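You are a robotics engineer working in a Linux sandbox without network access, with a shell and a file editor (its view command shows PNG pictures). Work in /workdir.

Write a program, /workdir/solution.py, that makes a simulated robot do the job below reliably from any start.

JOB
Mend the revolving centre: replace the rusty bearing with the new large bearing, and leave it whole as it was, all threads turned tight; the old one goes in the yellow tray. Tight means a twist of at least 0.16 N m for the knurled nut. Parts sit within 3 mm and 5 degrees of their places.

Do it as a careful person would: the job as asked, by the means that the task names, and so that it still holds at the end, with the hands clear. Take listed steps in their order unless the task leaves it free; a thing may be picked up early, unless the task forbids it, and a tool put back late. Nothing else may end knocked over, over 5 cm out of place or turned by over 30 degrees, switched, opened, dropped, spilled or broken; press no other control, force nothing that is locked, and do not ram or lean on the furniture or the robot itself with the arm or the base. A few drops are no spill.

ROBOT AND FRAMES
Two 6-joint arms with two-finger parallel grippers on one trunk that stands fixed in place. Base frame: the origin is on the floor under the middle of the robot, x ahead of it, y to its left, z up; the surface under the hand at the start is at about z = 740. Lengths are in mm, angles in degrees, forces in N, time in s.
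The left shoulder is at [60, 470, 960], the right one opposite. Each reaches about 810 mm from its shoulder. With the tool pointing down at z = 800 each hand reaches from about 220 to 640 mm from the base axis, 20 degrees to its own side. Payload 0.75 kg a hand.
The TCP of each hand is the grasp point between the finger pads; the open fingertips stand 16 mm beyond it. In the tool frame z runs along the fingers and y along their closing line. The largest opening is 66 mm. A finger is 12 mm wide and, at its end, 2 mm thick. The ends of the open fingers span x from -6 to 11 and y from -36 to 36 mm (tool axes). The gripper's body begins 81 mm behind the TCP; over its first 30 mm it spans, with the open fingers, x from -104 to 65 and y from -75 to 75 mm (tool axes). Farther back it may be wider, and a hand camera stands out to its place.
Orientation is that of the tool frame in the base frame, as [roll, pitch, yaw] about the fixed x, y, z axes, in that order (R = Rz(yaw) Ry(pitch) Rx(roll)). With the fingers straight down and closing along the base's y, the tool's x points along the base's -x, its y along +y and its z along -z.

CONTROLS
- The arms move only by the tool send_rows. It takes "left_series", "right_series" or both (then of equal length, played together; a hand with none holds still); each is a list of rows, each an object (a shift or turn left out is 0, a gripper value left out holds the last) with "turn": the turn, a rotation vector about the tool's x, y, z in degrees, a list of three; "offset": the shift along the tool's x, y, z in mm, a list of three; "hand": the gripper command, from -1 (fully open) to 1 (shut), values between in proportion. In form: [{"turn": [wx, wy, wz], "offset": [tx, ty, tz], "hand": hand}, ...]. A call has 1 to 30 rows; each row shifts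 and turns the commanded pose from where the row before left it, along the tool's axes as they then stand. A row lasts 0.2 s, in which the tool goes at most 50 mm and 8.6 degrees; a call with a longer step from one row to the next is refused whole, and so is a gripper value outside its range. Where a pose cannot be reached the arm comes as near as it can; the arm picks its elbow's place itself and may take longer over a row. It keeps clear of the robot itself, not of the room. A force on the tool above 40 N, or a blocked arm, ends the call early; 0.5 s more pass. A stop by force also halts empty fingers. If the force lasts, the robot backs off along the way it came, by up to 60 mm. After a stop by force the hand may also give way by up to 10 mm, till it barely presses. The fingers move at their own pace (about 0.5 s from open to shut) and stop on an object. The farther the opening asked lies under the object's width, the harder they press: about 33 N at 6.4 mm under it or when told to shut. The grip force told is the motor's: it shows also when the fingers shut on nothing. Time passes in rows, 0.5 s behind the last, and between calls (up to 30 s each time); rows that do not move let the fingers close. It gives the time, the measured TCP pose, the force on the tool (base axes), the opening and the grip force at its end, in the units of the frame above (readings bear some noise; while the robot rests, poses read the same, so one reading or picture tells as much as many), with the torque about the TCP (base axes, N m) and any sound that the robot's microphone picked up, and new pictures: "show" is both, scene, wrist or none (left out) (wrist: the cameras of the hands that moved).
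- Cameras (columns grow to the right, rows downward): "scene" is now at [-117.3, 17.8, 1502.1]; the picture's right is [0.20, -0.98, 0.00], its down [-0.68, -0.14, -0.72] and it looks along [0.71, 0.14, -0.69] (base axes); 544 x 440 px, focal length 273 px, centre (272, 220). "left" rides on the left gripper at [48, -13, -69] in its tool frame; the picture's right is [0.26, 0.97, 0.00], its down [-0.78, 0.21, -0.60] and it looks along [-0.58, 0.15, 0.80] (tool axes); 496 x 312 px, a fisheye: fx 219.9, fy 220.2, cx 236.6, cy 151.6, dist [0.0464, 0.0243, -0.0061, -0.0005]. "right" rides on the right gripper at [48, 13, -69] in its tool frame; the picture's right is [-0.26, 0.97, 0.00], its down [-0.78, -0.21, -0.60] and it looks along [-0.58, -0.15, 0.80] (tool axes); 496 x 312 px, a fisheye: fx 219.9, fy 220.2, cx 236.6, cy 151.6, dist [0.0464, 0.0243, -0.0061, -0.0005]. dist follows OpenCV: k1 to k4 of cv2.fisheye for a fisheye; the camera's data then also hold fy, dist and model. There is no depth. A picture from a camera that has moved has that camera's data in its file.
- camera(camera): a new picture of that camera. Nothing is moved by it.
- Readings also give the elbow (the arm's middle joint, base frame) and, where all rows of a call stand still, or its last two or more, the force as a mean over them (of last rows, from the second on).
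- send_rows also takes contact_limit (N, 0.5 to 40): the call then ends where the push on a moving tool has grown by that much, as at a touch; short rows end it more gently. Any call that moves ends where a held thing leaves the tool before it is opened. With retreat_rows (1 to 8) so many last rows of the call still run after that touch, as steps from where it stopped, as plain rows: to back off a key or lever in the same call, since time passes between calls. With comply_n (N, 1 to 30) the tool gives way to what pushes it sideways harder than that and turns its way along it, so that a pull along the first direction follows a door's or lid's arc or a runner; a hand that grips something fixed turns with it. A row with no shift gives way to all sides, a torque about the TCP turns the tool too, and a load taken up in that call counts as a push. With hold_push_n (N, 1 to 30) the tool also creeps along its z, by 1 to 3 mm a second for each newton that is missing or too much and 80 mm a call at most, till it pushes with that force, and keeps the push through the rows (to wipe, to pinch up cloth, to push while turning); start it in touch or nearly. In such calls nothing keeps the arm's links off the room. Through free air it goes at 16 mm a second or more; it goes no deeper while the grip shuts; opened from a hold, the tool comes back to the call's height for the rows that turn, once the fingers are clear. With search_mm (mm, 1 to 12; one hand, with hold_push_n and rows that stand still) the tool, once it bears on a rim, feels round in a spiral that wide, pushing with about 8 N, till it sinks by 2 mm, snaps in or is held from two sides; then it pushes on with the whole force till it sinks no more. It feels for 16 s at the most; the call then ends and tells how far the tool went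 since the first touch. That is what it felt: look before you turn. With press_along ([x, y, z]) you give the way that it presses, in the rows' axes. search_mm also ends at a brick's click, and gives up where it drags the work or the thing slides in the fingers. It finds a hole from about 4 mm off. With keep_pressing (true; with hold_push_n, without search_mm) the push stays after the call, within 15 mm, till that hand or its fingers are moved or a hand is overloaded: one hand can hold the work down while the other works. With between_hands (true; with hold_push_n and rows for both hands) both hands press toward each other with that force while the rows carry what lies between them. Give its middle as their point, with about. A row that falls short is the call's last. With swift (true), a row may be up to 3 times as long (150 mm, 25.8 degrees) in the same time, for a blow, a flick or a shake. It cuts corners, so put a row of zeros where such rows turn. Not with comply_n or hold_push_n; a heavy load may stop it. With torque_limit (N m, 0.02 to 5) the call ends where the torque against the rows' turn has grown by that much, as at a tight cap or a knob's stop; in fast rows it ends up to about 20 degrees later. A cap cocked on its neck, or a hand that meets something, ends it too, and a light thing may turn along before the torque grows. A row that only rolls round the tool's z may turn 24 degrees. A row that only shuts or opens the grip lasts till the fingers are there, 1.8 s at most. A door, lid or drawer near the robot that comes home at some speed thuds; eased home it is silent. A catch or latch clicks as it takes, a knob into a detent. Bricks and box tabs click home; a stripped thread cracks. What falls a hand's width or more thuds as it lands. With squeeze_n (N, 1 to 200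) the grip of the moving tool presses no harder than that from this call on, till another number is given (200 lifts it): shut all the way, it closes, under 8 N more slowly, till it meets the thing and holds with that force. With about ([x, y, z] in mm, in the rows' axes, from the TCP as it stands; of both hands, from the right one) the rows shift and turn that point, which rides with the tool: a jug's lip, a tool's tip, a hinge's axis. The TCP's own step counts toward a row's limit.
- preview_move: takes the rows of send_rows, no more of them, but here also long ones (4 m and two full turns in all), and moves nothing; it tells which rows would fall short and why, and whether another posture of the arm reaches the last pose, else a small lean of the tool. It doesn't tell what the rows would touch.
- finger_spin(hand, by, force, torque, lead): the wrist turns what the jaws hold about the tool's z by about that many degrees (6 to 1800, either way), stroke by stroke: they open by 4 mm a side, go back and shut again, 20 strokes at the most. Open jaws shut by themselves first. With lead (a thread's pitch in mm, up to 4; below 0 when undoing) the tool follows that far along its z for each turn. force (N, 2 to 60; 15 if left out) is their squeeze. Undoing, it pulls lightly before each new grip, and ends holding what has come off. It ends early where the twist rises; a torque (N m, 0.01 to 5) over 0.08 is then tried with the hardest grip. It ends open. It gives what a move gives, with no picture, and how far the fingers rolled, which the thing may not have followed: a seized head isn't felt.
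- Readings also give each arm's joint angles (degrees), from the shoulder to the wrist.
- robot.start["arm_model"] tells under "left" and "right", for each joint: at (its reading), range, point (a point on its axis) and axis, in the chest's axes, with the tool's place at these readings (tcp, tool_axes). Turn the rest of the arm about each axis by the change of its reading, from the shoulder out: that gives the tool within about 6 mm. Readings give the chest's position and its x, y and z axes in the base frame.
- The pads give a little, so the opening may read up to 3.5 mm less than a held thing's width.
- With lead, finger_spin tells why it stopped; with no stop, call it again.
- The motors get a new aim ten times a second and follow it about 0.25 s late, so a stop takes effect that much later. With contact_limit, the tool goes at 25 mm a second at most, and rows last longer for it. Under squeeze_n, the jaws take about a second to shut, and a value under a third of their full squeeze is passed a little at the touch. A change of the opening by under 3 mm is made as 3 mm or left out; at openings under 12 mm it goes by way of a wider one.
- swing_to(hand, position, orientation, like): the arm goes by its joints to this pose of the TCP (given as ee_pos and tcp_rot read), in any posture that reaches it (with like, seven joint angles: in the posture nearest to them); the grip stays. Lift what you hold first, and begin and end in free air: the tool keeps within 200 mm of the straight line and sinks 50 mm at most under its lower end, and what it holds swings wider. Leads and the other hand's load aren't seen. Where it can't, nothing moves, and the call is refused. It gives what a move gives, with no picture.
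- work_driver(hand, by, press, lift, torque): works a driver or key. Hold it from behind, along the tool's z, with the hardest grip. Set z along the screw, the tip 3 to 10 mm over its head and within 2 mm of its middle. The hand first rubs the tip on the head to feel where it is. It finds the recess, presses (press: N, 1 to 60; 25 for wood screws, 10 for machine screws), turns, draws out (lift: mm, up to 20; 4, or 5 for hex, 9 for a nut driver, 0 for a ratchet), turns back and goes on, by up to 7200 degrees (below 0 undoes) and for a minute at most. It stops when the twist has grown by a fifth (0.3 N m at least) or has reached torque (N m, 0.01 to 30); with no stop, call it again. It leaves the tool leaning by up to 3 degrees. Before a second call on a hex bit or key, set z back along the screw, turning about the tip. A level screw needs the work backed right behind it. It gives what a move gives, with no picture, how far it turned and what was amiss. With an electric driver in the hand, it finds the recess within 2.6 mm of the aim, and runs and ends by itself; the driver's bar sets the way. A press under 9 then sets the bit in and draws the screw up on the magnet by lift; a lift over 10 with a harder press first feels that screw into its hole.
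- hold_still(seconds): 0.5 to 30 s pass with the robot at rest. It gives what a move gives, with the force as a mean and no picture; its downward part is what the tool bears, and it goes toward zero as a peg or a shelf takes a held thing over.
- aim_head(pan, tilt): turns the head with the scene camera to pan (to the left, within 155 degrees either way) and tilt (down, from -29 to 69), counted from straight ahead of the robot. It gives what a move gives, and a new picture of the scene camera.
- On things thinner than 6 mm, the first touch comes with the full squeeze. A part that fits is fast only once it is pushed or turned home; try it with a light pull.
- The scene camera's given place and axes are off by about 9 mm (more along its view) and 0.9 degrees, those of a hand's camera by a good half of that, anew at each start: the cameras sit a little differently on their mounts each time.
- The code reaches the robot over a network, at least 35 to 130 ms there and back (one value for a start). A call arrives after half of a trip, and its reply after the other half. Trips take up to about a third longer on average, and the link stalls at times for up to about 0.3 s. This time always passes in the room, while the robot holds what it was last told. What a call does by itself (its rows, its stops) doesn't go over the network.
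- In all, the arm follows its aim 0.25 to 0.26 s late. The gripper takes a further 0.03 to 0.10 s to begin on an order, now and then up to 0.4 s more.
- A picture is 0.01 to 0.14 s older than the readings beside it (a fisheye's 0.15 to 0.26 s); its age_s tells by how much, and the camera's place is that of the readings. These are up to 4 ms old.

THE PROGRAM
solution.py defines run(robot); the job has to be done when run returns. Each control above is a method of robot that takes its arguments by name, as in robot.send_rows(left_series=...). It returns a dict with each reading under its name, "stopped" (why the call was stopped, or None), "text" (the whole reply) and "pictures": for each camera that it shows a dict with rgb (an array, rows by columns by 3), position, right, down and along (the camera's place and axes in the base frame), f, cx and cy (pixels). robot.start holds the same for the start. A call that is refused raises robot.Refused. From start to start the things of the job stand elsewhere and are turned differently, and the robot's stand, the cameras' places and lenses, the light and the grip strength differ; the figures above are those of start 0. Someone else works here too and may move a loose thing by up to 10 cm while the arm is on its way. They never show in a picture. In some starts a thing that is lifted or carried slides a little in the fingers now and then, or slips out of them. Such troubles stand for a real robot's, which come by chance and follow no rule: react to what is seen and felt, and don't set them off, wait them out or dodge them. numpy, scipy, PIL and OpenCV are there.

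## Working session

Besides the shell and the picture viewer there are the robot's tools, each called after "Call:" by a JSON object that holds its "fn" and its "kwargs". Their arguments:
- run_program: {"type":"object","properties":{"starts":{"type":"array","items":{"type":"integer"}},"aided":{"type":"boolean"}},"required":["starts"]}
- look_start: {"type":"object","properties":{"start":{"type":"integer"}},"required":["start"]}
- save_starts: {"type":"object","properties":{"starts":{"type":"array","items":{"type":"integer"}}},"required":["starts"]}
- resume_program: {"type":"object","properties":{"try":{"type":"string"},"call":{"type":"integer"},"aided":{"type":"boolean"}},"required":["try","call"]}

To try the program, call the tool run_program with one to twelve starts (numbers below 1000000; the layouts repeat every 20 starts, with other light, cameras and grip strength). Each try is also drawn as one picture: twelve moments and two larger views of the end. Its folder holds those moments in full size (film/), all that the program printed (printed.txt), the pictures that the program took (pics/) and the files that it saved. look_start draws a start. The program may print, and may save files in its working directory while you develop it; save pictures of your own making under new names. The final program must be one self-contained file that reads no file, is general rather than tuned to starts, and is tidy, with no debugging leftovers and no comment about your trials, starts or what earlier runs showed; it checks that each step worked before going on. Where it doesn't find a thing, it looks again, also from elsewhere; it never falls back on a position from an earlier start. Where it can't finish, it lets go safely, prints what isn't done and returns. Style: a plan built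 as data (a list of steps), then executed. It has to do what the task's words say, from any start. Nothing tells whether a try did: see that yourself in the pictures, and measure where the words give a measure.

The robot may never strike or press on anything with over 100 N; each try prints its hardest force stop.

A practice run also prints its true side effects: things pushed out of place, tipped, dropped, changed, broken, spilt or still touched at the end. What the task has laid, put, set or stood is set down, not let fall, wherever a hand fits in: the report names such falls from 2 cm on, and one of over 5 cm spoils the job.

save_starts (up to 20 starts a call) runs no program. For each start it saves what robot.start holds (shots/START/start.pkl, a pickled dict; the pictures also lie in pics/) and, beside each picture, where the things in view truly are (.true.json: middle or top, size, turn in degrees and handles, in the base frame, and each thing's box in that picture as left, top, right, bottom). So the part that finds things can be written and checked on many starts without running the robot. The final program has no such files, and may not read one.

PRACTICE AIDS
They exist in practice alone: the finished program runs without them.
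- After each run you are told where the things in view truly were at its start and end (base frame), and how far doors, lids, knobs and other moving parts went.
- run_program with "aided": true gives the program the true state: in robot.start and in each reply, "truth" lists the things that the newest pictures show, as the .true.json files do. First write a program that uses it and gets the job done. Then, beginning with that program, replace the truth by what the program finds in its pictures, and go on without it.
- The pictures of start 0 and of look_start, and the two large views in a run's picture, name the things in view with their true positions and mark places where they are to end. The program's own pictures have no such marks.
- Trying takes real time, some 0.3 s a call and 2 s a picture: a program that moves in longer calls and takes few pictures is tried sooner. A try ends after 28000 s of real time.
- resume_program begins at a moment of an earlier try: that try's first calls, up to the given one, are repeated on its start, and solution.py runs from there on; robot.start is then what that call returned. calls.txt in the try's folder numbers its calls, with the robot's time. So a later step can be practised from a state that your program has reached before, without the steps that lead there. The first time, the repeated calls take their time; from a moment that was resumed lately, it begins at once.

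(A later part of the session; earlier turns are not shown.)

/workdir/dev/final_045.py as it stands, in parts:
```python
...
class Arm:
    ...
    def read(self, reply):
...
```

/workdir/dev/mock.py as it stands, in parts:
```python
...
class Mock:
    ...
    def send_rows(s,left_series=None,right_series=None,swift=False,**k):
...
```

```bash
cd /workdir; grep -n "    def roll" -A32 solution.py; grep -n "    def send" -A32 solution.py; grep -n "def check_grip" -A16 solution.py; grep -n "def release" -A16 solution.py; grep -n "def grasp" -A26 solution.py; sed -n 1890,2007p solution.py; ls runs/032* | head -30; grep -n "twist_test" -A30 dev/*.py | head -70
```

```text
757:    def roll(self, angle, pace=24.0, **options):
758-        """Turns the last joint alone, clockwise as seen from behind the tool."""
759-        count = max(1, int(np.ceil(abs(angle) / pace)))
760-        reply = self.rows([self.row(np.array([0, 0, 0, 0, 0, angle / count])) for _ in range(count)], **options)
761-        self.aim = self.aim + [0, 0, 0, 0, 0, angle * self.roll_sign]
762-        if reply["stopped"]:
763-            self.forget_aim()
764-        return reply
765-
766-    def open_to(self, width):
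767-        self.span = width
768-        self.rows([{"hand": float(np.clip(1 - width / 33.3, -1, 1))}])
769-
770-    def shut(self):
771-        self.rows([{"hand": 1.0}])
772-
773-
774-# ---------------------------------------------------------------- colours seen from above
775-
776-# Colours relative to the table's: log of red over blue, of green over both, and of brightness.
777-TABLE = (0.0, 0.0, 0.0)
778-SHADOW = (0.0, 0.0, -0.45)
779-STEEL = (-0.27, -0.05, 0.12)
780-SHINE = (-0.12, -0.09, 0.18)
781-BRASS = (0.75, 0.23, 0.03)
782-BLACK = (-0.26, -0.06, -0.8)
783-RUST = (0.39, -0.07, -0.52)
784-DARK_SEAL = (-0.05, -0.07, -0.78)
785-RED_SEAL = (0.43, -0.31, -0.13)
786-BLUE_SEAL = (-1.0, -0.09, -0.18)
787-BLUE_PAINT = (-0.74, -0.02, -0.55)
788-HOLE = (-0.08, 0.0, -1.12)
789-WIDE_BRASS_HOLE = (0.45, 0.08, -1.15)
675:    def send(self, aims, **options):
676-        series, reach = [], 3 if options.get("swift") else 1
677-        for aim in aims:
678-            origin = self.command
679-            move = step_of(inverse(origin) @ self.nominal(aim))
680-            parts = int(max(np.linalg.norm(move[:3]) / 48, np.linalg.norm(move[3:]) / 8.4) / reach) + 1
681-            series += [self.row(step_of(inverse(self.command) @ origin @ nudge(move * part / parts)))
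682-                       for part in range(1, parts + 1)]
683-            self.aim = aim
684-        for first in range(0, len(series), 30):
685-            if self.rows(series[first:first + 30], **options)["stopped"]:
686-                self.forget_aim()
687-                return False
688-        return True
689-
690-    def forget_aim(self):
691-        """After a stop the commanded pose is the measured one."""
692-        self.aim = self.joints + self.lead(self.joints)
693-        self.command = self.nominal(self.aim)
694-        self.aim_known = False
695-
696-    def joints_at(self, poses):
697-        path = [self.joints]
698-        for goal in poses:
699-            path.append(self.solve(self.lean_in(goal), path[-1]))
700-            if path[-1] is None:
701-                raise Trouble("a pose is out of reach")
702-        return np.array(path[1:])
703-
704-    def line(self, start, goal, pace):
705-        """Poses along a straight line."""
706-        move = gap(goal, start)
707-        return [pose(start[:3, 3] + share * move[:3], turn(share * move[3:]) @ start[:3, :3])
1454:    def check_grip(self, arm):
1455-        part = arm.held
1456-        if part and not self.grips(arm, part):
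1457-            self.bench.places[part] = self.foot(arm)[:2]
1458-            self.lost, arm.held = part, None
1459-            raise Trouble(f"the {part.name} has left the fingers")
1460-
1461-    def grasp(self, arm, part, frame, lean=0):
1462-        arm.shut()
1463-        if not self.grips(arm, part):
1464-            raise Trouble(f"the fingers missed the {part.name}")
1465-        arm.held, arm.hold, arm.lean = part, inverse(arm.where) @ frame, lean
1466-        arm.hold[1, 3] = 0.0
1467-        self.bench.places.pop(part, None)
1468-        self.bench.stack.pop(part, None)
1469-
1470-    def release(self, arm):
1470:    def release(self, arm):
1471-        part, foot = arm.held, self.foot(arm)
1472-        if self.on_spindle(arm):
1473-            self.bench.stack[part] = max(foot[2], part.seat)
1474-        else:
1475-            self.bench.places[part] = apply(arm.where @ arm.hold, part.height / 2 * UP)[:2]
1476-        arm.held = None
1477-        arm.ease()
1478-        arm.open_to(span_for(part))
1479-
1480-    def open_clear(self, arm):
1481-        """Opens an empty hand. Shut fingers may have dipped into a bore, so they are drawn up first."""
1482-        arm.ease()
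1483-        for _ in range(3):
1484-            if arm.opening < 4:
1485-                self.go_to(arm, shifted(arm.where, 25 * UP), 6)
1486-            arm.open_to(arm.span)
1461:    def grasp(self, arm, part, frame, lean=0):
1462-        arm.shut()
1463-        if not self.grips(arm, part):
1464-            raise Trouble(f"the fingers missed the {part.name}")
1465-        arm.held, arm.hold, arm.lean = part, inverse(arm.where) @ frame, lean
1466-        arm.hold[1, 3] = 0.0
1467-        self.bench.places.pop(part, None)
1468-        self.bench.stack.pop(part, None)
1469-
1470-    def release(self, arm):
1471-        part, foot = arm.held, self.foot(arm)
1472-        if self.on_spindle(arm):
1473-            self.bench.stack[part] = max(foot[2], part.seat)
1474-        else:
1475-            self.bench.places[part] = apply(arm.where @ arm.hold, part.height / 2 * UP)[:2]
1476-        arm.held = None
1477-        arm.ease()
1478-        arm.open_to(span_for(part))
1479-
1480-    def open_clear(self, arm):
1481-        """Opens an empty hand. Shut fingers may have dipped into a bore, so they are drawn up first."""
1482-        arm.ease()
1483-        for _ in range(3):
1484-            if arm.opening < 4:
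1485-                self.go_to(arm, shifted(arm.where, 25 * UP), 6)
1486-            arm.open_to(arm.span)
1487-            if arm.opening > 25:
            print(f"the {part.name} has slipped into the tray and stays where it fell")
            del self.bench.places[part]
            return
        for _ in range(4):
            if not self.busy.held and not self.take(part, lambda way: self.tray_heading(way, part) is not None):
                self.fetch(part)
            arm = self.busy
            carrier = arm, arm.lean
            if (self.tray_heading(carrier, part) is not None
                    and len(self.strays(arm, self.bench.tray[:2, 3], TRAY_FLOOR, PlanView.yellow)) > 40):
                self.find_tray(arm)
            heading = self.tray_heading(carrier, part)
            if heading is not None:
                return self.lay_in_tray(arm, heading)
            onward = (way for way in self.carriers(part, self.bench.tray[:2, 3], ["tray"])
                      if self.spot_for(part, carrier, way) is not None)
            self.park(next(onward, carrier))
        raise Trouble("the tray is out of reach")

    def mount(self, part):
        arm, stack = self.worker, self.bench.stack
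        if part not in stack:
            self.fetch(part)
            self.line_up()
            self.work_down(press=part in BEARINGS)
            self.release(arm)
        if self.check_spindle(part) and stack[part] == part.seat:
            return
        self.grasp(arm, part, self.straddle(part))
        self.work_down(press=True)
        self.release(arm)
        self.check_spindle(part)
        if stack[part] > part.seat + 4:
            raise Trouble(f"the {part.name} is not home")

    def fasten(self):
        if NUT in self.bench.stack:
            self.straddle(NUT, STROKE / 2)
        else:
            self.fetch(NUT)
            self.line_up()
            self.start_nut()
        self.screw_down()
        self.release(self.worker)
        self.check_spindle(NUT)
        if self.bench.stack[NUT] > NUT.seat + 2.5:
            raise Trouble("the nut is not home")

    def withdraw(self):
        if self.busy:
            self.rest(self.busy)

    def recover(self):
        """Empties the hand safely, makes room round a part that is hemmed in, and finds a lost one."""
        arm = self.busy
        if arm is None:
            return
        self.check_grip(arm)
        if arm.held and self.on_spindle(arm):
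            if self.foot(arm)[2] < (THREAD_START + 2.5 if arm.held is NUT else arm.held.entry - 12):
                self.release(arm)
            else:
                self.work_up()
        if arm.held:
            return self.park()
        self.open_clear(arm)
        part, self.hemmed_in = self.hemmed_in, None
        if part in self.bench.places:
            self.make_room(part)
        part, self.lost = self.lost, None
        if part and not (np.linalg.norm(self.bench.places[part]) < 40 and self.check_spindle(part)):
            self.find(self.busy, part)


PLAN = [
    ("find the centre, the new bearing and the tray", Job.survey),
    ("unscrew the knurled nut", Job.remove, NUT),
    ("take off the flanged collar", Job.remove, COLLAR),
    ("take off the cone head", Job.remove, CONE),
    ("take off the small bearing", Job.remove, SMALL),
    ("take off the brass spacer", Job.remove, SPACER),
    ("put the rusty bearing in the tray", Job.discard, RUSTY),
    ("fit the new large bearing", Job.mount, LARGE),
    ("put back the brass spacer", Job.mount, SPACER),
    ("put back the small bearing", Job.mount, SMALL),
    ("put back the cone head", Job.mount, CONE),
    ("put back the flanged collar", Job.mount, COLLAR),
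    ("screw the knurled nut tight", Job.fasten),
]


def worked(job, action, *things):
    try:
        action(job, *things)
        return True
    except (Trouble, job.robot.Refused, np.linalg.LinAlgError) as trouble:
        print(f"{action.__name__}: {trouble}")
        return False


def carry_out(job, action, *things):
    """Tries a step till it has worked, and leaves the hands empty after each try that has not."""
    for _ in range(ATTEMPTS):
        if worked(job, action, *things):
            return True
        for _ in range(3):
            if worked(job, Job.recover):
                break
    return False


def run(robot):
    job = Job(robot)
    for number, (title, *step) in enumerate(PLAN):
        if not carry_out(job, *step):
            print("not done:", "; ".join(title for title, *_ in PLAN[number:]))
            break
    carry_out(job, Job.withdraw)
runs/032_start20:
calls.txt
film
film.png
log.pkl
log.txt
pics
printed.txt
solution.py
v001.jpg
v002.jpg
v003.jpg
v004.jpg
v005.jpg
v006.jpg

runs/032_start21:
calls.txt
film
film.png
log.pkl
log.txt
pics
printed.txt
solution.py
v001.jpg
v002.jpg
v003.jpg
v004.jpg
v005.jpg
dev/dbg.py:114:def twist_test(job):
dev/dbg.py-115-    arm=job.worker
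dev/dbg.py-116-    def steps(tag,n,d,top=9):
dev/dbg.py-117-        out=[]
dev/dbg.py-118-        for _ in range(n):
dev/dbg.py-119-            arm.roll(d,abs(d));out.append('%.1f:%.2f'%(arm.joints[5]*arm.roll_sign,arm.moment[2]))
dev/dbg.py-120-            if abs(arm.moment[2])>top: break
dev/dbg.py-121-        say(tag,arm.opening,' '.join(out))
dev/dbg.py-122-    job.straddle(NUT,60)
dev/dbg.py-123-    steps('free+',5,3);steps('free-',5,-3)
dev/dbg.py-124-    job.grip_nut(60)
dev/dbg.py-125-    steps('held+',30,2,0.62)
dev/dbg.py-126-    steps('held-',8,-0.5)
dev/dbg.py-127-    steps('held+',8,0.5,0.7)
dev/dbg.py-128-    steps('held-',50,-2)
dev/dbg.py-129-    steps('held+',40,3,0.4)
dev/dbg.py-130-    job.release(arm);job.check_spindle(NUT)
dev/dbg.py-131-def drop_once(job):
dev/dbg.py-132-    rng=np.random.default_rng(int(abs(1000*sum(job.robot.start['left_ee_pos']+job.robot.start['left_joint angles'])+job.robot.start['pictures']['left']['rgb'].sum())))
dev/dbg.py-133-    def lay(arm,heading):
dev/dbg.py-134-        del job.lay_in_tray
dev/dbg.py-135-        job.travel(arm,job.holding(arm,job.bench.tray[:2,3]+rng.uniform(-15,15,2),rng.uniform(55,110),heading))
dev/dbg.py-136-        say('    INJECT drop',job.foot(arm));arm.open_to(50);arm.shut();job.check_grip(arm)
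dev/dbg.py-137-    job.lay_in_tray=lay
dev/dbg.py-138-_run=run
dev/dbg.py-139-if os.path.exists('/workdir/dev/plan.txt'): PLAN=eval(open('/workdir/dev/plan.txt').read())
dev/dbg.py-140-def run(robot):
dev/dbg.py-141-    _R[0]=R=Logged(robot)
dev/dbg.py-142-    try: _run(R)
dev/dbg.py-143-    except Exception:
dev/dbg.py-144-        say(traceback.format_exc());print(traceback.format_exc()[-400:])
```

```bash
cd /workdir && grep -h -E "free[+-]|held[+-]" runs/032_start*/log.txt | cut -c1-700; sed -n 640,675p solution.py
cat > solution.py <<'E'
import json
def run(robot):
    def line(tag, r):
        side = SIDE[0]
        nut = [t for t in r.get("truth", []) if "nut" in json.dumps(t)]
        print(tag, "j6 %.1f" % r[side + "_joint angles"][5], "Mz", r[side + "_moment"][2], "open", r[side + "_opening"], r.get("stopped"), [(t.get("turn"), t.get("turned")) for t in nut][:1] if nut else "", flush=True)
    s = robot.start
    sides = [k for k in ("left", "right") if k + "_opening" in s]
    SIDE = [min(sides, key=lambda k: s[k + "_opening"])]
    line("start", s)
    first = True
    for i in range(12):
        r = robot.send_rows(**{SIDE[0] + "_series": [{"turn": [0, 0, 3]}]}, show="scene")
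        if first:
            print([t for t in r.get("truth", []) if "nut" in json.dumps(t)]); first = False
        line(str(i), r)
        if abs(r[SIDE[0] + "_moment"][2]) > 0.5:
            break
E
```

```text
free+ 41.0 -59.6:0.00 -56.5:-0.01 -53.5:0.05 -50.4:0.05 -47.5:0.03
free- 41.0 -49.7:-0.06 -52.5:-0.02 -55.7:-0.05 -58.8:-0.02 -61.8:-0.07
held+ 26.9 -60.8:0.27 -58.9:0.22 -56.9:0.21 -54.8:0.19 -53.0:0.26 -51.2:0.42 -49.6:0.46 -47.2:0.56 -45.4:0.47 -43.3:0.48 -41.2:0.43 -39.4:0.45 -37.1:0.39 -35.0:0.33 -33.3:0.30 -31.2:0.27 -29.1:0.21 -26.9:0.19 -24.9:0.16 -22.8:0.30 -21.1:0.40 -19.3:0.46 -17.7:0.50 -15.4:0.53 -13.0:0.42 -11.4:0.46 -9.0:0.39 -7.2:0.35 -5.3:0.34 -3.1:0.33
held- 26.9 -3.0:0.14 -3.0:0.03 -3.1:-0.16 -3.2:-0.23 -3.7:-0.37 -4.1:-0.35 -4.7:-0.33 -5.1:-0.37
held+ 26.8 -5.1:-0.35 -5.1:-0.19 -5.1:-0.01 -5.0:0.21 -4.5:0.27 -4.0:0.26 -3.3:0.21 -2.7:0.25
held- 26.8 -3.0:-0.34 -5.3:-0.39 -7.2:-0.36 -9.1:-0.36 -11.1:-0.32 -13.2:-0.27 -15.5:-0.26 -17.3:-0.25 -19.5:-0.17 -21.5:-0.14 -23.4:-0.15 -25.6:-0.17 -27.6:-0.09 -29.5:-0.08 -31.6:-0.09 -33.4:-0.09 -35.7:-0.06 -37.6:-0.07 -39.7:-0.08 -41.8:-0.09 -43.8:-0.06 -45.9:-0.06 -47.4:-0.07 -49.6:-0.09 -51.6:-0.06 -53.7:-0.10 -55.6:-0.07 -57.4:-0.07 -59.7:-0.09 -61.8:-0.09 -63.7:-0.09 -65.6:-0.09 -67.7:-0.10 -69.5:-0.08 -71.9:-0.05 -73.6:-0.03 -75.5:-0.09 -77.4:-0.13 -79.5:-0.10 -81.6:-0.09 -83.9:-0.08 -85.4:-0.10 -87.6:-0.07 -89.7:-0.09 -91.7:-0.09 -93.8:-0.09 -95.6:-0.11 -97.7:-0.09 -99.8:-0.10 -101.7:-0.05
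held+ 26.4 -99.6:0.05 -96.6:0.06 -93.5:0.07 -90.7:0.04 -87.6:0.04 -84.6:0.10 -81.5:0.06 -78.7:0.05 -75.6:0.07 -72.8:0.08 -69.7:0.06 -66.9:0.08 -63.5:0.06 -60.4:0.06 -57.5:0.05 -54.7:0.07 -51.7:0.03 -48.8:0.09 -45.6:0.06 -42.7:0.05 -39.6:0.07 -36.5:0.09 -33.6:0.07 -30.5:0.09 -27.8:0.06 -24.7:0.12 -22.0:0.15 -18.8:0.20 -15.9:0.25 -12.9:0.14 -9.8:0.23 -7.1:0.27 -3.9:0.25 -1.3:0.29 1.6:0.32 4.8:0.35 7.9:0.38 10.6:0.48
free+ 41.0 -60.9:0.02 -58.1:0.02 -54.9:0.04 -52.0:0.03 -48.9:0.07
free- 41.0 -51.2:-0.05 -54.3:-0.02 -56.9:-0.02 -60.2:-0.02 -63.1:-0.06
held+ 27.0 -62.3:0.21 -60.3:0.13 -58.3:0.31 -56.5:0.37 -54.8:0.44 -52.9:0.49 -50.8:0.50 -48.7:0.50 -46.6:0.43 -44.6:0.41 -42.5:0.38 -40.5:0.34 -38.3:0.33 -36.7:0.28 -34.3:0.25 -32.4:0.21 -30.3:0.15 -28.1:0.26 -26.5:0.35 -24.7:0.45 -22.9:0.56 -21.1:0.56 -18.8:0.51 -16.7:0.44 -14.6:0.41 -12.4:0.34 -10.5:0.35 -8.5:0.30 -6.4:0.28 -4.5:0.24
held- 27.0 -4.4:0.21 -4.4:0.12 -4.5:-0.08 -4.6:-0.35 -5.1:-0.32 -5.8:-0.37 -6.4:-0.37 -6.8:-0.33
held+ 26.6 -6.8:-0.20 -6.8:-0.04 -6.7:0.17 -6.1:0.25 -5.6:0.24 -5.0:0.19 -4.7:0.18 -4.1:0.17
held- 26.6 -4.6:-0.33 -6.7:-0.38 -8.7:-0.34 -10.7:-0.28 -13.0:-0.29 -14.6:-0.29 -17.0:-0.26 -18.5:-0.24 -21.3:-0.18 -23.0:-0.15 -24.7:-0.16 -27.0:-0.12 -28.9:-0.08 -31.2:-0.08 -32.9:-0.10 -35.0:-0.06 -37.1:-0.08 -38.8:-0.10 -40.9:-0.09 -43.1:-0.10 -45.2:-0.08 -46.8:-0.07 -49.1:-0.08 -50.9:-0.06 -53.0:-0.10 -55.3:-0.09 -57.0:-0.05 -59.1:-0.09 -61.1:-0.06 -63.0:-0.07 -65.0:-0.08 -66.8:-0.07 -69.1:-0.06 -71.0:-0.05 -73.1:-0.07 -75.0:-0.08 -77.1:-0.11 -79.0:-0.08 -81.1:-0.07 -83.1:-0.07 -85.2:-0.10 -86.9:-0.09 -89.0:-0.10 -91.1:-0.06 -92.8:-0.12 -94.9:-0.09 -96.9:-0.13 -98.8:-0.09 -101.1:-0.14 -102.8:-0.12
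held+ 26.2 -100.8:0.05 -97.9:0.08 -95.0:0.04 -92.2:0.08 -89.0:0.02 -85.8:0.04 -83.0:0.10 -80.0:0.11 -77.1:0.06 -74.2:0.07 -71.0:0.04 -67.9:0.07 -65.1:0.06 -62.1:0.05 -58.9:0.06 -56.0:0.05 -53.0:0.04 -50.4:0.09 -46.9:0.08 -44.2:0.07 -40.8:0.06 -38.0:0.06 -35.4:0.10 -31.9:0.06 -29.0:0.08 -26.0:0.11 -23.1:0.13 -20.4:0.17 -17.6:0.22 -14.2:0.23 -11.7:0.26 -8.6:0.29 -5.5:0.31 -2.7:0.37 0.1:0.34 3.0:0.33 6.0:0.52
free+ 41.0 -53.3:0.04 -50.4:0.07 -47.4:0.04 -44.6:0.06 -41.3:0.04
free- 41.0 -43.6:-0.04 -46.8:-0.05 -49.8:-0.03 -52.7:-0.04 -55.8:-0.04
held+ 25.6 -54.9:0.21 -53.2:0.30 -51.4:0.45 -49.7:0.53 -47.5:0.59 -45.3:0.56 -43.6:0.52 -41.4:0.50 -39.4:0.51 -37.5:0.34 -34.9:0.34 -33.0:0.32 -31.2:0.34 -29.2:0.40 -27.1:0.42 -25.2:0.48 -23.4:0.53 -21.0:0.27 -18.8:0.23 -17.0:0.31 -15.5:0.50 -13.3:0.43 -10.9:0.19 -9.3:0.38 -7.0:0.29 -5.4:0.41 -3.4:0.42 -1.1:0.34 1.0:0.43 2.7:0.53
held- 25.6 2.8:0.35 2.8:0.23 2.8:0.06 2.6:-0.11 1.9:-0.21 1.5:-0.27 1.1:-0.27 0.8:-0.27
held+ 25.6 0.7:-0.23 0.7:0.00 0.8:0.07 0.8:0.32 1.2:0.46 1.6:0.43 2.3:0.51 2.5:0.53
held- 25.6 2.4:-0.13 0.9:-0.21 -1.3:-0.33 -3.3:-0.31 -5.3:-0.37 -7.1:-0.33 -9.1:-0.32 -11.3:-0.29 -13.3:-0.25 -15.2:-0.27 -17.4:-0.25 -19.6:-0.21 -21.5:-0.21 -23.6:-0.14 -25.7:-0.11 -27.9:-0.10 -29.6:-0.08 -31.6:-0.06 -33.7:-0.09 -35.6:-0.02 -37.6:-0.03 -39.7:-0.04 -41.5:0.00 -43.7:-0.05 -45.7:-0.04 -47.5:-0.04 -49.7:-0.05 -51.7:0.01 -54.0:-0.03 -55.8:-0.04 -58.0:-0.06 -59.7:-0.02 -61.9:0.02 -63.7:-0.04 -65.7:-0.04 -67.8:-0.06 -69.9:-0.02 -71.8:-0.05 -73.7:-0.03 -75.8:-0.01 -77.9:-0.01 -79.9:-0.04 -81.7:-0.05 -84.0:-0.04 -85.8:-0.02 -87.7:-0.06 -89.9:-0.07 -91.6:-0.03 -93.7:-0.04 -95.8:-0.08
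held+ 25.6 -93.4:0.11 -90.7:0.11 -87.7:0.13 -84.7:0.11 -81.8:0.10 -78.7:0.15 -75.8:0.14 -72.9:0.10 -69.7:0.11 -66.6:0.15 -63.5:0.13 -60.9:0.11 -57.7:0.13 -54.6:0.13 -51.7:0.14 -48.6:0.09 -45.8:0.12 -42.6:0.12 -39.6:0.12 -36.7:0.10 -33.5:0.09 -30.7:0.09 -27.9:0.17 -24.8:0.16 -22.0:0.23 -18.7:0.20 -16.0:0.25 -13.3:0.29 -10.1:0.30 -7.3:0.34 -4.3:0.33 -1.0:0.37 1.6:0.45
free+ 40.9 -60.1:0.05 -57.3:0.04 -54.4:0.03 -51.3:0.08 -48.3:0.02
free- 40.9 -50.1:0.00 -53.2:-0.04 -56.2:-0.10 -59.4:-0.05 -62.6:-0.05
held+ 25.8 -61.6:0.22 -59.5:0.16 -57.7:0.25 -55.8:0.39 -54.2:0.48 -52.3:0.54 -50.1:0.57 -47.9:0.52 -46.0:0.52 -44.1:0.53 -42.1:0.51 -39.7:0.29 -37.9:0.35 -35.9:0.30 -33.8:0.39 -32.0:0.44 -30.1:0.52 -28.0:0.55 -25.6:0.28 -23.6:0.26 -21.6:0.32 -19.8:0.39 -18.0:0.46 -16.4:0.45 -14.3:0.51 -12.3:0.46 -9.7:0.38 -7.8:0.33 -5.9:0.36 -3.9:0.35
held- 25.8 -3.9:0.28 -3.9:0.14 -3.9:-0.01 -4.1:-0.20 -4.6:-0.29 -5.1:-0.31 -5.2:-0.32 -5.9:-0.41
held+ 25.6 -6.1:-0.09 -6.0:0.03 -6.0:0.13 -5.9:0.33 -5.2:0.38 -4.8:0.32 -4.6:0.41 -3.9:0.39
held- 25.6 -4.1:-0.22 -5.9:-0.34 -7.8:-0.36 -9.9:-0.32 -11.5:-0.35 -13.6:-0.28 -15.7:-0.30 -17.9:-0.27 -20.2:-0.25 -22.0:-0.20 -24.3:-0.22 -26.1:-0.17 -28.1:-0.17 -30.2:-0.12 -32.3:-0.09 -34.2:-0.07 -36.3:-0.04 -38.3:-0.04 -40.3:-0.06 -42.4:-0.05 -44.4:-0.05 -46.3:-0.06 -48.3:-0.04 -50.4:-0.06 -52.3:-0.06 -54.6:-0.04 -56.4:-0.03 -58.2:-0.03 -60.2:-0.05 -62.6:-0.04 -64.1:-0.04 -66.6:-0.03 -68.3:-0.08 -70.5:-0.10 -72.5:-0.09 -74.2:-0.07 -76.3:-0.09 -78.3:-0.05 -80.6:-0.06 -82.5:-0.06 -84.3:-0.03 -86.4:-0.06 -88.3:-0.05 -90.4:-0.04 -92.4:-0.03 -94.3:-0.04 -96.4:-0.05 -98.7:-0.04 -100.3:0.00 -102.5:-0.04
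held+ 25.6 -100.5:0.10 -97.5:0.09 -94.1:0.11 -91.3:0.09 -88.5:0.10 -85.2:0.12 -82.4:0.13 -79.6:0.16 -76.2:0.07 -73.5:0.13 -70.5:0.12 -67.5:0.12 -64.7:0.14 -61.6:0.12 -58.4:0.16 -55.4:0.09 -52.3:0.11 -49.5:0.12 -46.2:0.14 -43.3:0.12 -40.4:0.14 -37.7:0.12 -34.3:0.13 -31.8:0.16 -28.7:0.19 -25.5:0.21 -22.6:0.22 -19.7:0.28 -16.8:0.25 -13.6:0.31 -10.8:0.35 -7.6:0.33 -4.9:0.37 -2.1:0.44
        noise += spread_of(0.1, 0.1, 0.1, 0.03, 0.03, 0.03)
        state = self.state
        for _ in range(3):
            expected, jacobian = slope(lambda x: step_of(inverse(prior) @ predict(x)), state)
            gain = self.spread @ jacobian.T @ np.linalg.inv(jacobian @ self.spread @ jacobian.T + noise)
            state = self.state + gain @ (measured - expected - jacobian @ (self.state - state))
        self.state = state
        self.spread = self.spread - gain @ jacobian @ self.spread
        self.spread = (self.spread + self.spread.T) / 2
        return True

    def unturn_stand(self):
        """Takes the turn about the spindle out of the stand's frame, and returns it."""
        angle = self.state[STAND][5]
        self.state[STAND][3:] = turn_of(turn(self.state[STAND][3:]) @ turn([0, 0, -angle]))
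        return angle

    def finger_screen(self):
        return Fingers(self.opening), inverse(self.camera_in_tool())

    # moving

    def lead(self, joints):
        """How far the aim lies from the joints when their friction is at ease."""
        if not self.held or not self.held.weight:
            return self.sag
        lever = np.degrees(self.nominal(joints, True)[1][2]) / 1000
        return self.sag + self.held.weight * lever / STIFFNESS

    def row(self, step):
        """The row for a step, rounded as the robot rounds it, so that the commanded pose stays known."""
        step = np.r_[step[:3].round(1), step[3:].round(2)]
        self.command = self.command @ nudge(step)
        return {"offset": step[:3].tolist(), "turn": step[3:].tolist()}

    def send(self, aims, **options):
```

Call:
{"fn": "resume_program", "kwargs": {"try": "046_start464", "call": 545, "aided": true}}

```text
start 464: the program ran to its end; ended at 1071 s after 4 calls; force stops 0; side effects: centre nut is still touched; picture: runs/047_start464/film.png
truly, at the start (base frame, mm): large bearing middle [364.0, 157.0, 745.0], turned -43.0 degrees; cone head middle [430.0, 140.0, 829.0], turned -90.0 degrees; flanged collar middle [430.0, 140.0, 852.0], turned -90.0 degrees; knurled nut middle [430.0, 140.0, 871.0], turned -90.0 degrees; scrap tray top [374.0, -47.0, 744.0], turned -109.0 degrees; yellow tray middle [374.0, -47.0, 752.0], turned -109.0 degrees
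truly, at the end (base frame, mm): large bearing middle [430.0, 140.0, 813.0], turned 85.0 degrees; cone head middle [430.0, 140.0, 830.0], turned -93.0 degrees; flanged collar middle [430.0, 140.0, 853.0], turned -90.0 degrees; knurled nut middle [430.0, 140.0, 871.0], turned 137.0 degrees; rusty bearing middle [375.0, -44.0, 749.0], turned -130.0 degrees; scrap tray top [374.0, -47.0, 744.0], turned -109.0 degrees; yellow tray middle [374.0, -47.0, 752.0], turned -109.0 degrees; leaflet middle [741.0, 22.0, 873.0], turned -101.0 degrees
start j6 72.8 Mz -0.36 open 26.2 stopped in row 3 (left hand): the torque grew by the amount asked; the commanded pose is now the measured one [(None, None)]
[{'name': 'knurled nut', 'centre': [430.0, 140.0, 871.0], 'size': [28.0, 28.0, 14.0], 'yaw': 142.0, 'tilt': 0, 'foot_top_z': [864.0, 878.0]}]
0 j6 72.8 Mz 0.34 open 26.2 None [(None, None)]
1 j6 72.8 Mz 0.36 open 26.2 None [(None, None)]
2 j6 72.8 Mz 0.45 open 26.2 None [(None, None)]
3 j6 72.7 Mz 0.54 open 26.5 None [(None, None)]
```

```bash
cd /workdir && cp solution.py dev/probe_twist.py && cp dev/final_045.py solution.py && ls runs | tail -3
```

```text
046_start491
046_start494
047_start464
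```

```bash
cd /workdir && cat > dev/probe_twist.py <<'E'
def run(robot):
    s = robot.start
    side = min([k for k in ("left", "right") if k + "_opening" in s], key=lambda k: s[k + "_opening"])
    def line(r):
        nut = [t["yaw"] for t in r.get("truth", []) if "nut" in t["name"]]
        return "%.1f:%.2f@%s" % (r[side + "_joint angles"][6], r[side + "_moment"][2], nut[0] if nut else "?")
    out = [line(s)]
    def steps(n, d, top):
        for i in range(n):
            r = robot.send_rows(**{side + "_series": [{"turn": [0, 0, d]}]}, show="scene")
            out.append(line(r))
            if abs(r[side + "_moment"][2]) > top:
                break
        print(side, d, " ".join(out)); out.clear()
    steps(9, 2, 0.52)
    steps(18, -3, 9)
    steps(24, 3, 0.5)
E
cp dev/probe_twist.py solution.py
```

```text
(no output)
```

Call:
{"fn": "resume_program", "kwargs": {"try": "046_start463", "call": 526, "aided": true}}

```text
start 463: the program ran to its end; ended at 1054 s after 38 calls; force stops 0; side effects: centre nut is still touched; picture: runs/048_start463/film.png
truly, at the start (base frame, mm): large bearing middle [481.0, 33.0, 745.0], turned -147.0 degrees; cone head middle [480.0, 140.0, 829.0], turned -90.0 degrees; knurled nut middle [480.0, 140.0, 871.0], turned -90.0 degrees; scrap tray top [328.0, -17.0, 744.0], turned 9.0 degrees; yellow tray middle [328.0, -17.0, 752.0], turned 9.0 degrees
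truly, at the end (base frame, mm): large bearing middle [480.0, 140.0, 813.0], turned 156.0 degrees; cone head middle [480.0, 140.0, 830.0], turned -93.0 degrees; knurled nut middle [480.0, 140.0, 871.0], turned 153.0 degrees; rusty bearing middle [329.0, -22.0, 749.0], turned -113.0 degrees; scrap tray top [328.0, -23.0, 744.0], turned 9.0 degrees; leaflet middle [704.0, 113.0, 873.0], turned -106.0 degrees; yellow tray middle [328.0, -23.0, 752.0], turned 9.0 degrees
left 2 -123.8:-0.17@153.0 -123.9:0.31@153.0 -125.7:0.56@152.0
left -3 -124.6:-0.18@153.0 -122.0:-0.29@153.0 -119.4:-0.36@154.0 -116.0:-0.35@158.0 -113.3:-0.34@160.0 -110.1:-0.30@163.0 -106.9:-0.27@167.0 -103.8:-0.23@170.0 -100.8:-0.16@173.0 -97.9:-0.18@176.0 -94.7:-0.07@179.0 -91.5:-0.08@-178.0 -88.8:-0.07@-175.0 -85.6:-0.10@-172.0 -82.7:-0.07@-169.0 -79.6:-0.12@-166.0 -76.5:-0.06@-163.0 -73.8:-0.10@-160.0
left 3 -75.8:0.07@-162.0 -78.7:0.07@-165.0 -81.7:0.08@-168.0 -84.6:0.08@-171.0 -87.7:0.06@-174.0 -90.8:0.06@-177.0 -93.7:0.11@180.0 -96.6:0.11@177.0 -99.5:0.14@174.0 -102.6:0.17@171.0 -105.3:0.24@168.0 -108.3:0.26@165.0 -111.2:0.30@162.0 -114.1:0.34@160.0 -117.0:0.35@157.0 -120.3:0.35@154.0 -122.9:0.45@153.0 -125.7:0.56@153.0
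```

Call:
{"fn": "resume_program", "kwargs": {"try": "046_start465", "call": 555, "aided": true}}

```text
start 465: the program ran to its end; ended at 1135 s after 38 calls; force stops 0; side effects: centre nut is still touched; picture: runs/049_start465/film.png
truly, at the start (base frame, mm): large bearing middle [542.0, 16.0, 745.0], turned 157.0 degrees; cone head middle [480.0, 90.0, 829.0], turned -90.0 degrees; flanged collar middle [480.0, 90.0, 852.0], turned -90.0 degrees; knurled nut middle [480.0, 90.0, 871.0], turned -90.0 degrees; scrap tray top [333.0, -101.0, 744.0], turned 20.0 degrees; yellow tray middle [333.0, -101.0, 752.0], turned 20.0 degrees; leaflet middle [697.0, 0.0, 873.0], turned -90.0 degrees
truly, at the end (base frame, mm): cone head middle [480.0, 90.0, 829.0], turned -91.0 degrees; flanged collar middle [480.0, 90.0, 852.0], turned -90.0 degrees; knurled nut middle [480.0, 90.0, 871.0], turned 151.0 degrees; rusty bearing middle [334.0, -97.0, 749.0], turned -120.0 degrees; scrap tray top [333.0, -101.0, 744.0], turned 20.0 degrees; leaflet middle [697.0, 0.0, 873.0], turned -90.0 degrees; yellow tray middle [333.0, -101.0, 752.0], turned 20.0 degrees
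left 2 -125.3:-0.21@151.0 -125.5:0.30@151.0 -127.3:0.53@151.0
left -3 -126.5:-0.15@151.0 -123.6:-0.29@151.0 -120.9:-0.37@154.0 -117.6:-0.34@157.0 -114.6:-0.32@160.0 -111.7:-0.26@163.0 -108.8:-0.24@166.0 -105.3:-0.18@169.0 -102.3:-0.18@172.0 -99.5:-0.12@175.0 -96.2:-0.10@178.0 -93.3:-0.08@-179.0 -90.2:-0.06@-176.0 -87.3:-0.07@-173.0 -84.4:-0.10@-170.0 -81.2:-0.07@-167.0 -78.3:-0.07@-164.0 -75.3:-0.07@-161.0
left 3 -76.9:0.08@-163.0 -80.0:0.12@-166.0 -82.9:0.06@-169.0 -86.0:0.04@-172.0 -89.0:0.11@-175.0 -92.1:0.11@-178.0 -95.0:0.06@179.0 -98.0:0.12@176.0 -100.8:0.14@174.0 -104.0:0.19@170.0 -107.1:0.24@167.0 -109.7:0.29@165.0 -112.8:0.31@162.0 -115.6:0.35@159.0 -118.3:0.35@157.0 -121.3:0.36@154.0 -124.6:0.43@151.0 -127.2:0.52@151.0
```

Call:
{"fn": "resume_program", "kwargs": {"try": "046_start464", "call": 549, "aided": true}}

```text
start 464: the program ran to its end; ended at 1109 s after 44 calls; force stops 0; side effects: centre nut is still touched; picture: runs/050_start464/film.png
truly, at the start (base frame, mm): large bearing middle [364.0, 157.0, 745.0], turned -43.0 degrees; cone head middle [430.0, 140.0, 829.0], turned -90.0 degrees; flanged collar middle [430.0, 140.0, 852.0], turned -90.0 degrees; knurled nut middle [430.0, 140.0, 871.0], turned -90.0 degrees; scrap tray top [374.0, -47.0, 744.0], turned -109.0 degrees; yellow tray middle [374.0, -47.0, 752.0], turned -109.0 degrees
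truly, at the end (base frame, mm): cone head middle [430.0, 140.0, 830.0], turned -93.0 degrees; flanged collar middle [430.0, 140.0, 853.0], turned -90.0 degrees; knurled nut middle [430.0, 140.0, 871.0], turned 137.0 degrees; rusty bearing middle [375.0, -44.0, 749.0], turned -130.0 degrees; scrap tray top [374.0, -47.0, 744.0], turned -109.0 degrees; yellow tray middle [374.0, -47.0, 752.0], turned -109.0 degrees; leaflet middle [741.0, 22.0, 873.0], turned -101.0 degrees
left 2 100.9:-0.16@138.0 100.8:0.37@137.0 99.1:0.53@137.0
left -3 100.1:-0.17@138.0 102.8:-0.25@138.0 105.5:-0.37@138.0 108.5:-0.38@141.0 111.4:-0.39@144.0 114.4:-0.29@147.0 117.7:-0.30@150.0 120.6:-0.22@153.0 124.2:-0.16@156.0 127.0:-0.14@159.0 130.4:-0.14@163.0 133.1:-0.11@165.0 136.0:-0.08@168.0 139.5:-0.05@172.0 142.0:-0.03@174.0 145.5:-0.06@178.0 148.0:-0.07@-180.0 151.4:-0.09@-176.0
left 3 149.1:0.07@-179.0 146.0:0.04@178.0 143.1:0.07@175.0 140.0:0.06@172.0 137.0:0.07@169.0 134.1:0.04@166.0 131.3:0.14@164.0 128.0:0.15@160.0 125.3:0.16@158.0 122.5:0.20@155.0 119.3:0.25@152.0 116.4:0.30@149.0 113.4:0.33@146.0 110.5:0.36@143.0 107.5:0.38@141.0 104.6:0.33@138.0 102.1:0.45@137.0 99.0:0.48@137.0 96.0:0.46@137.0 92.6:0.39@137.0 89.5:0.16@137.0 86.2:0.21@137.0 83.2:0.28@137.0 80.6:0.31@137.0
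```

```bash
cd /workdir && cp dev/final_045.py solution.py && ls runs | tail -4
```

```text
047_start464
048_start463
049_start465
050_start464
```

```bash
cd /workdir && cmp solution.py dev/final_045.py && echo "final restored" && python3 -c "import ast;ast.parse(open('solution.py').read())" && grep -n -E "open\(|truth|pickle|/workdir" solution.py; for d in runs/045_start* runs/046_start*; do cmp -s $d/solution.py solution.py || echo "differs $d"; [ -s $d/printed.txt ] && { echo "$d: $(tr '\n' '|' < $d/printed.txt)"; }; done
```

```text
final restored
runs/045_start419: mount: the large bearing has left the fingers|
runs/045_start451: mount: the large bearing has shifted in the fingers|mount: the cone head has left the fingers|fasten: the nut does not go onto the spindle|fasten: the fingers missed the knurled nut|
runs/045_start453: mount: the brass spacer is no longer where it was|
runs/045_start454: remove: the knurled nut has left the fingers|
runs/045_start458: mount: the flanged collar is no longer where it was|
runs/046_start461: remove: the cone head has left the fingers|mount: the brass spacer has shifted in the fingers|
runs/046_start467: mount: the brass spacer is no longer where it was|
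runs/046_start479: remove: the knurled nut has left the fingers|remove: the knurled nut has left the fingers|
runs/046_start494: mount: the cone head has left the fingers|
```

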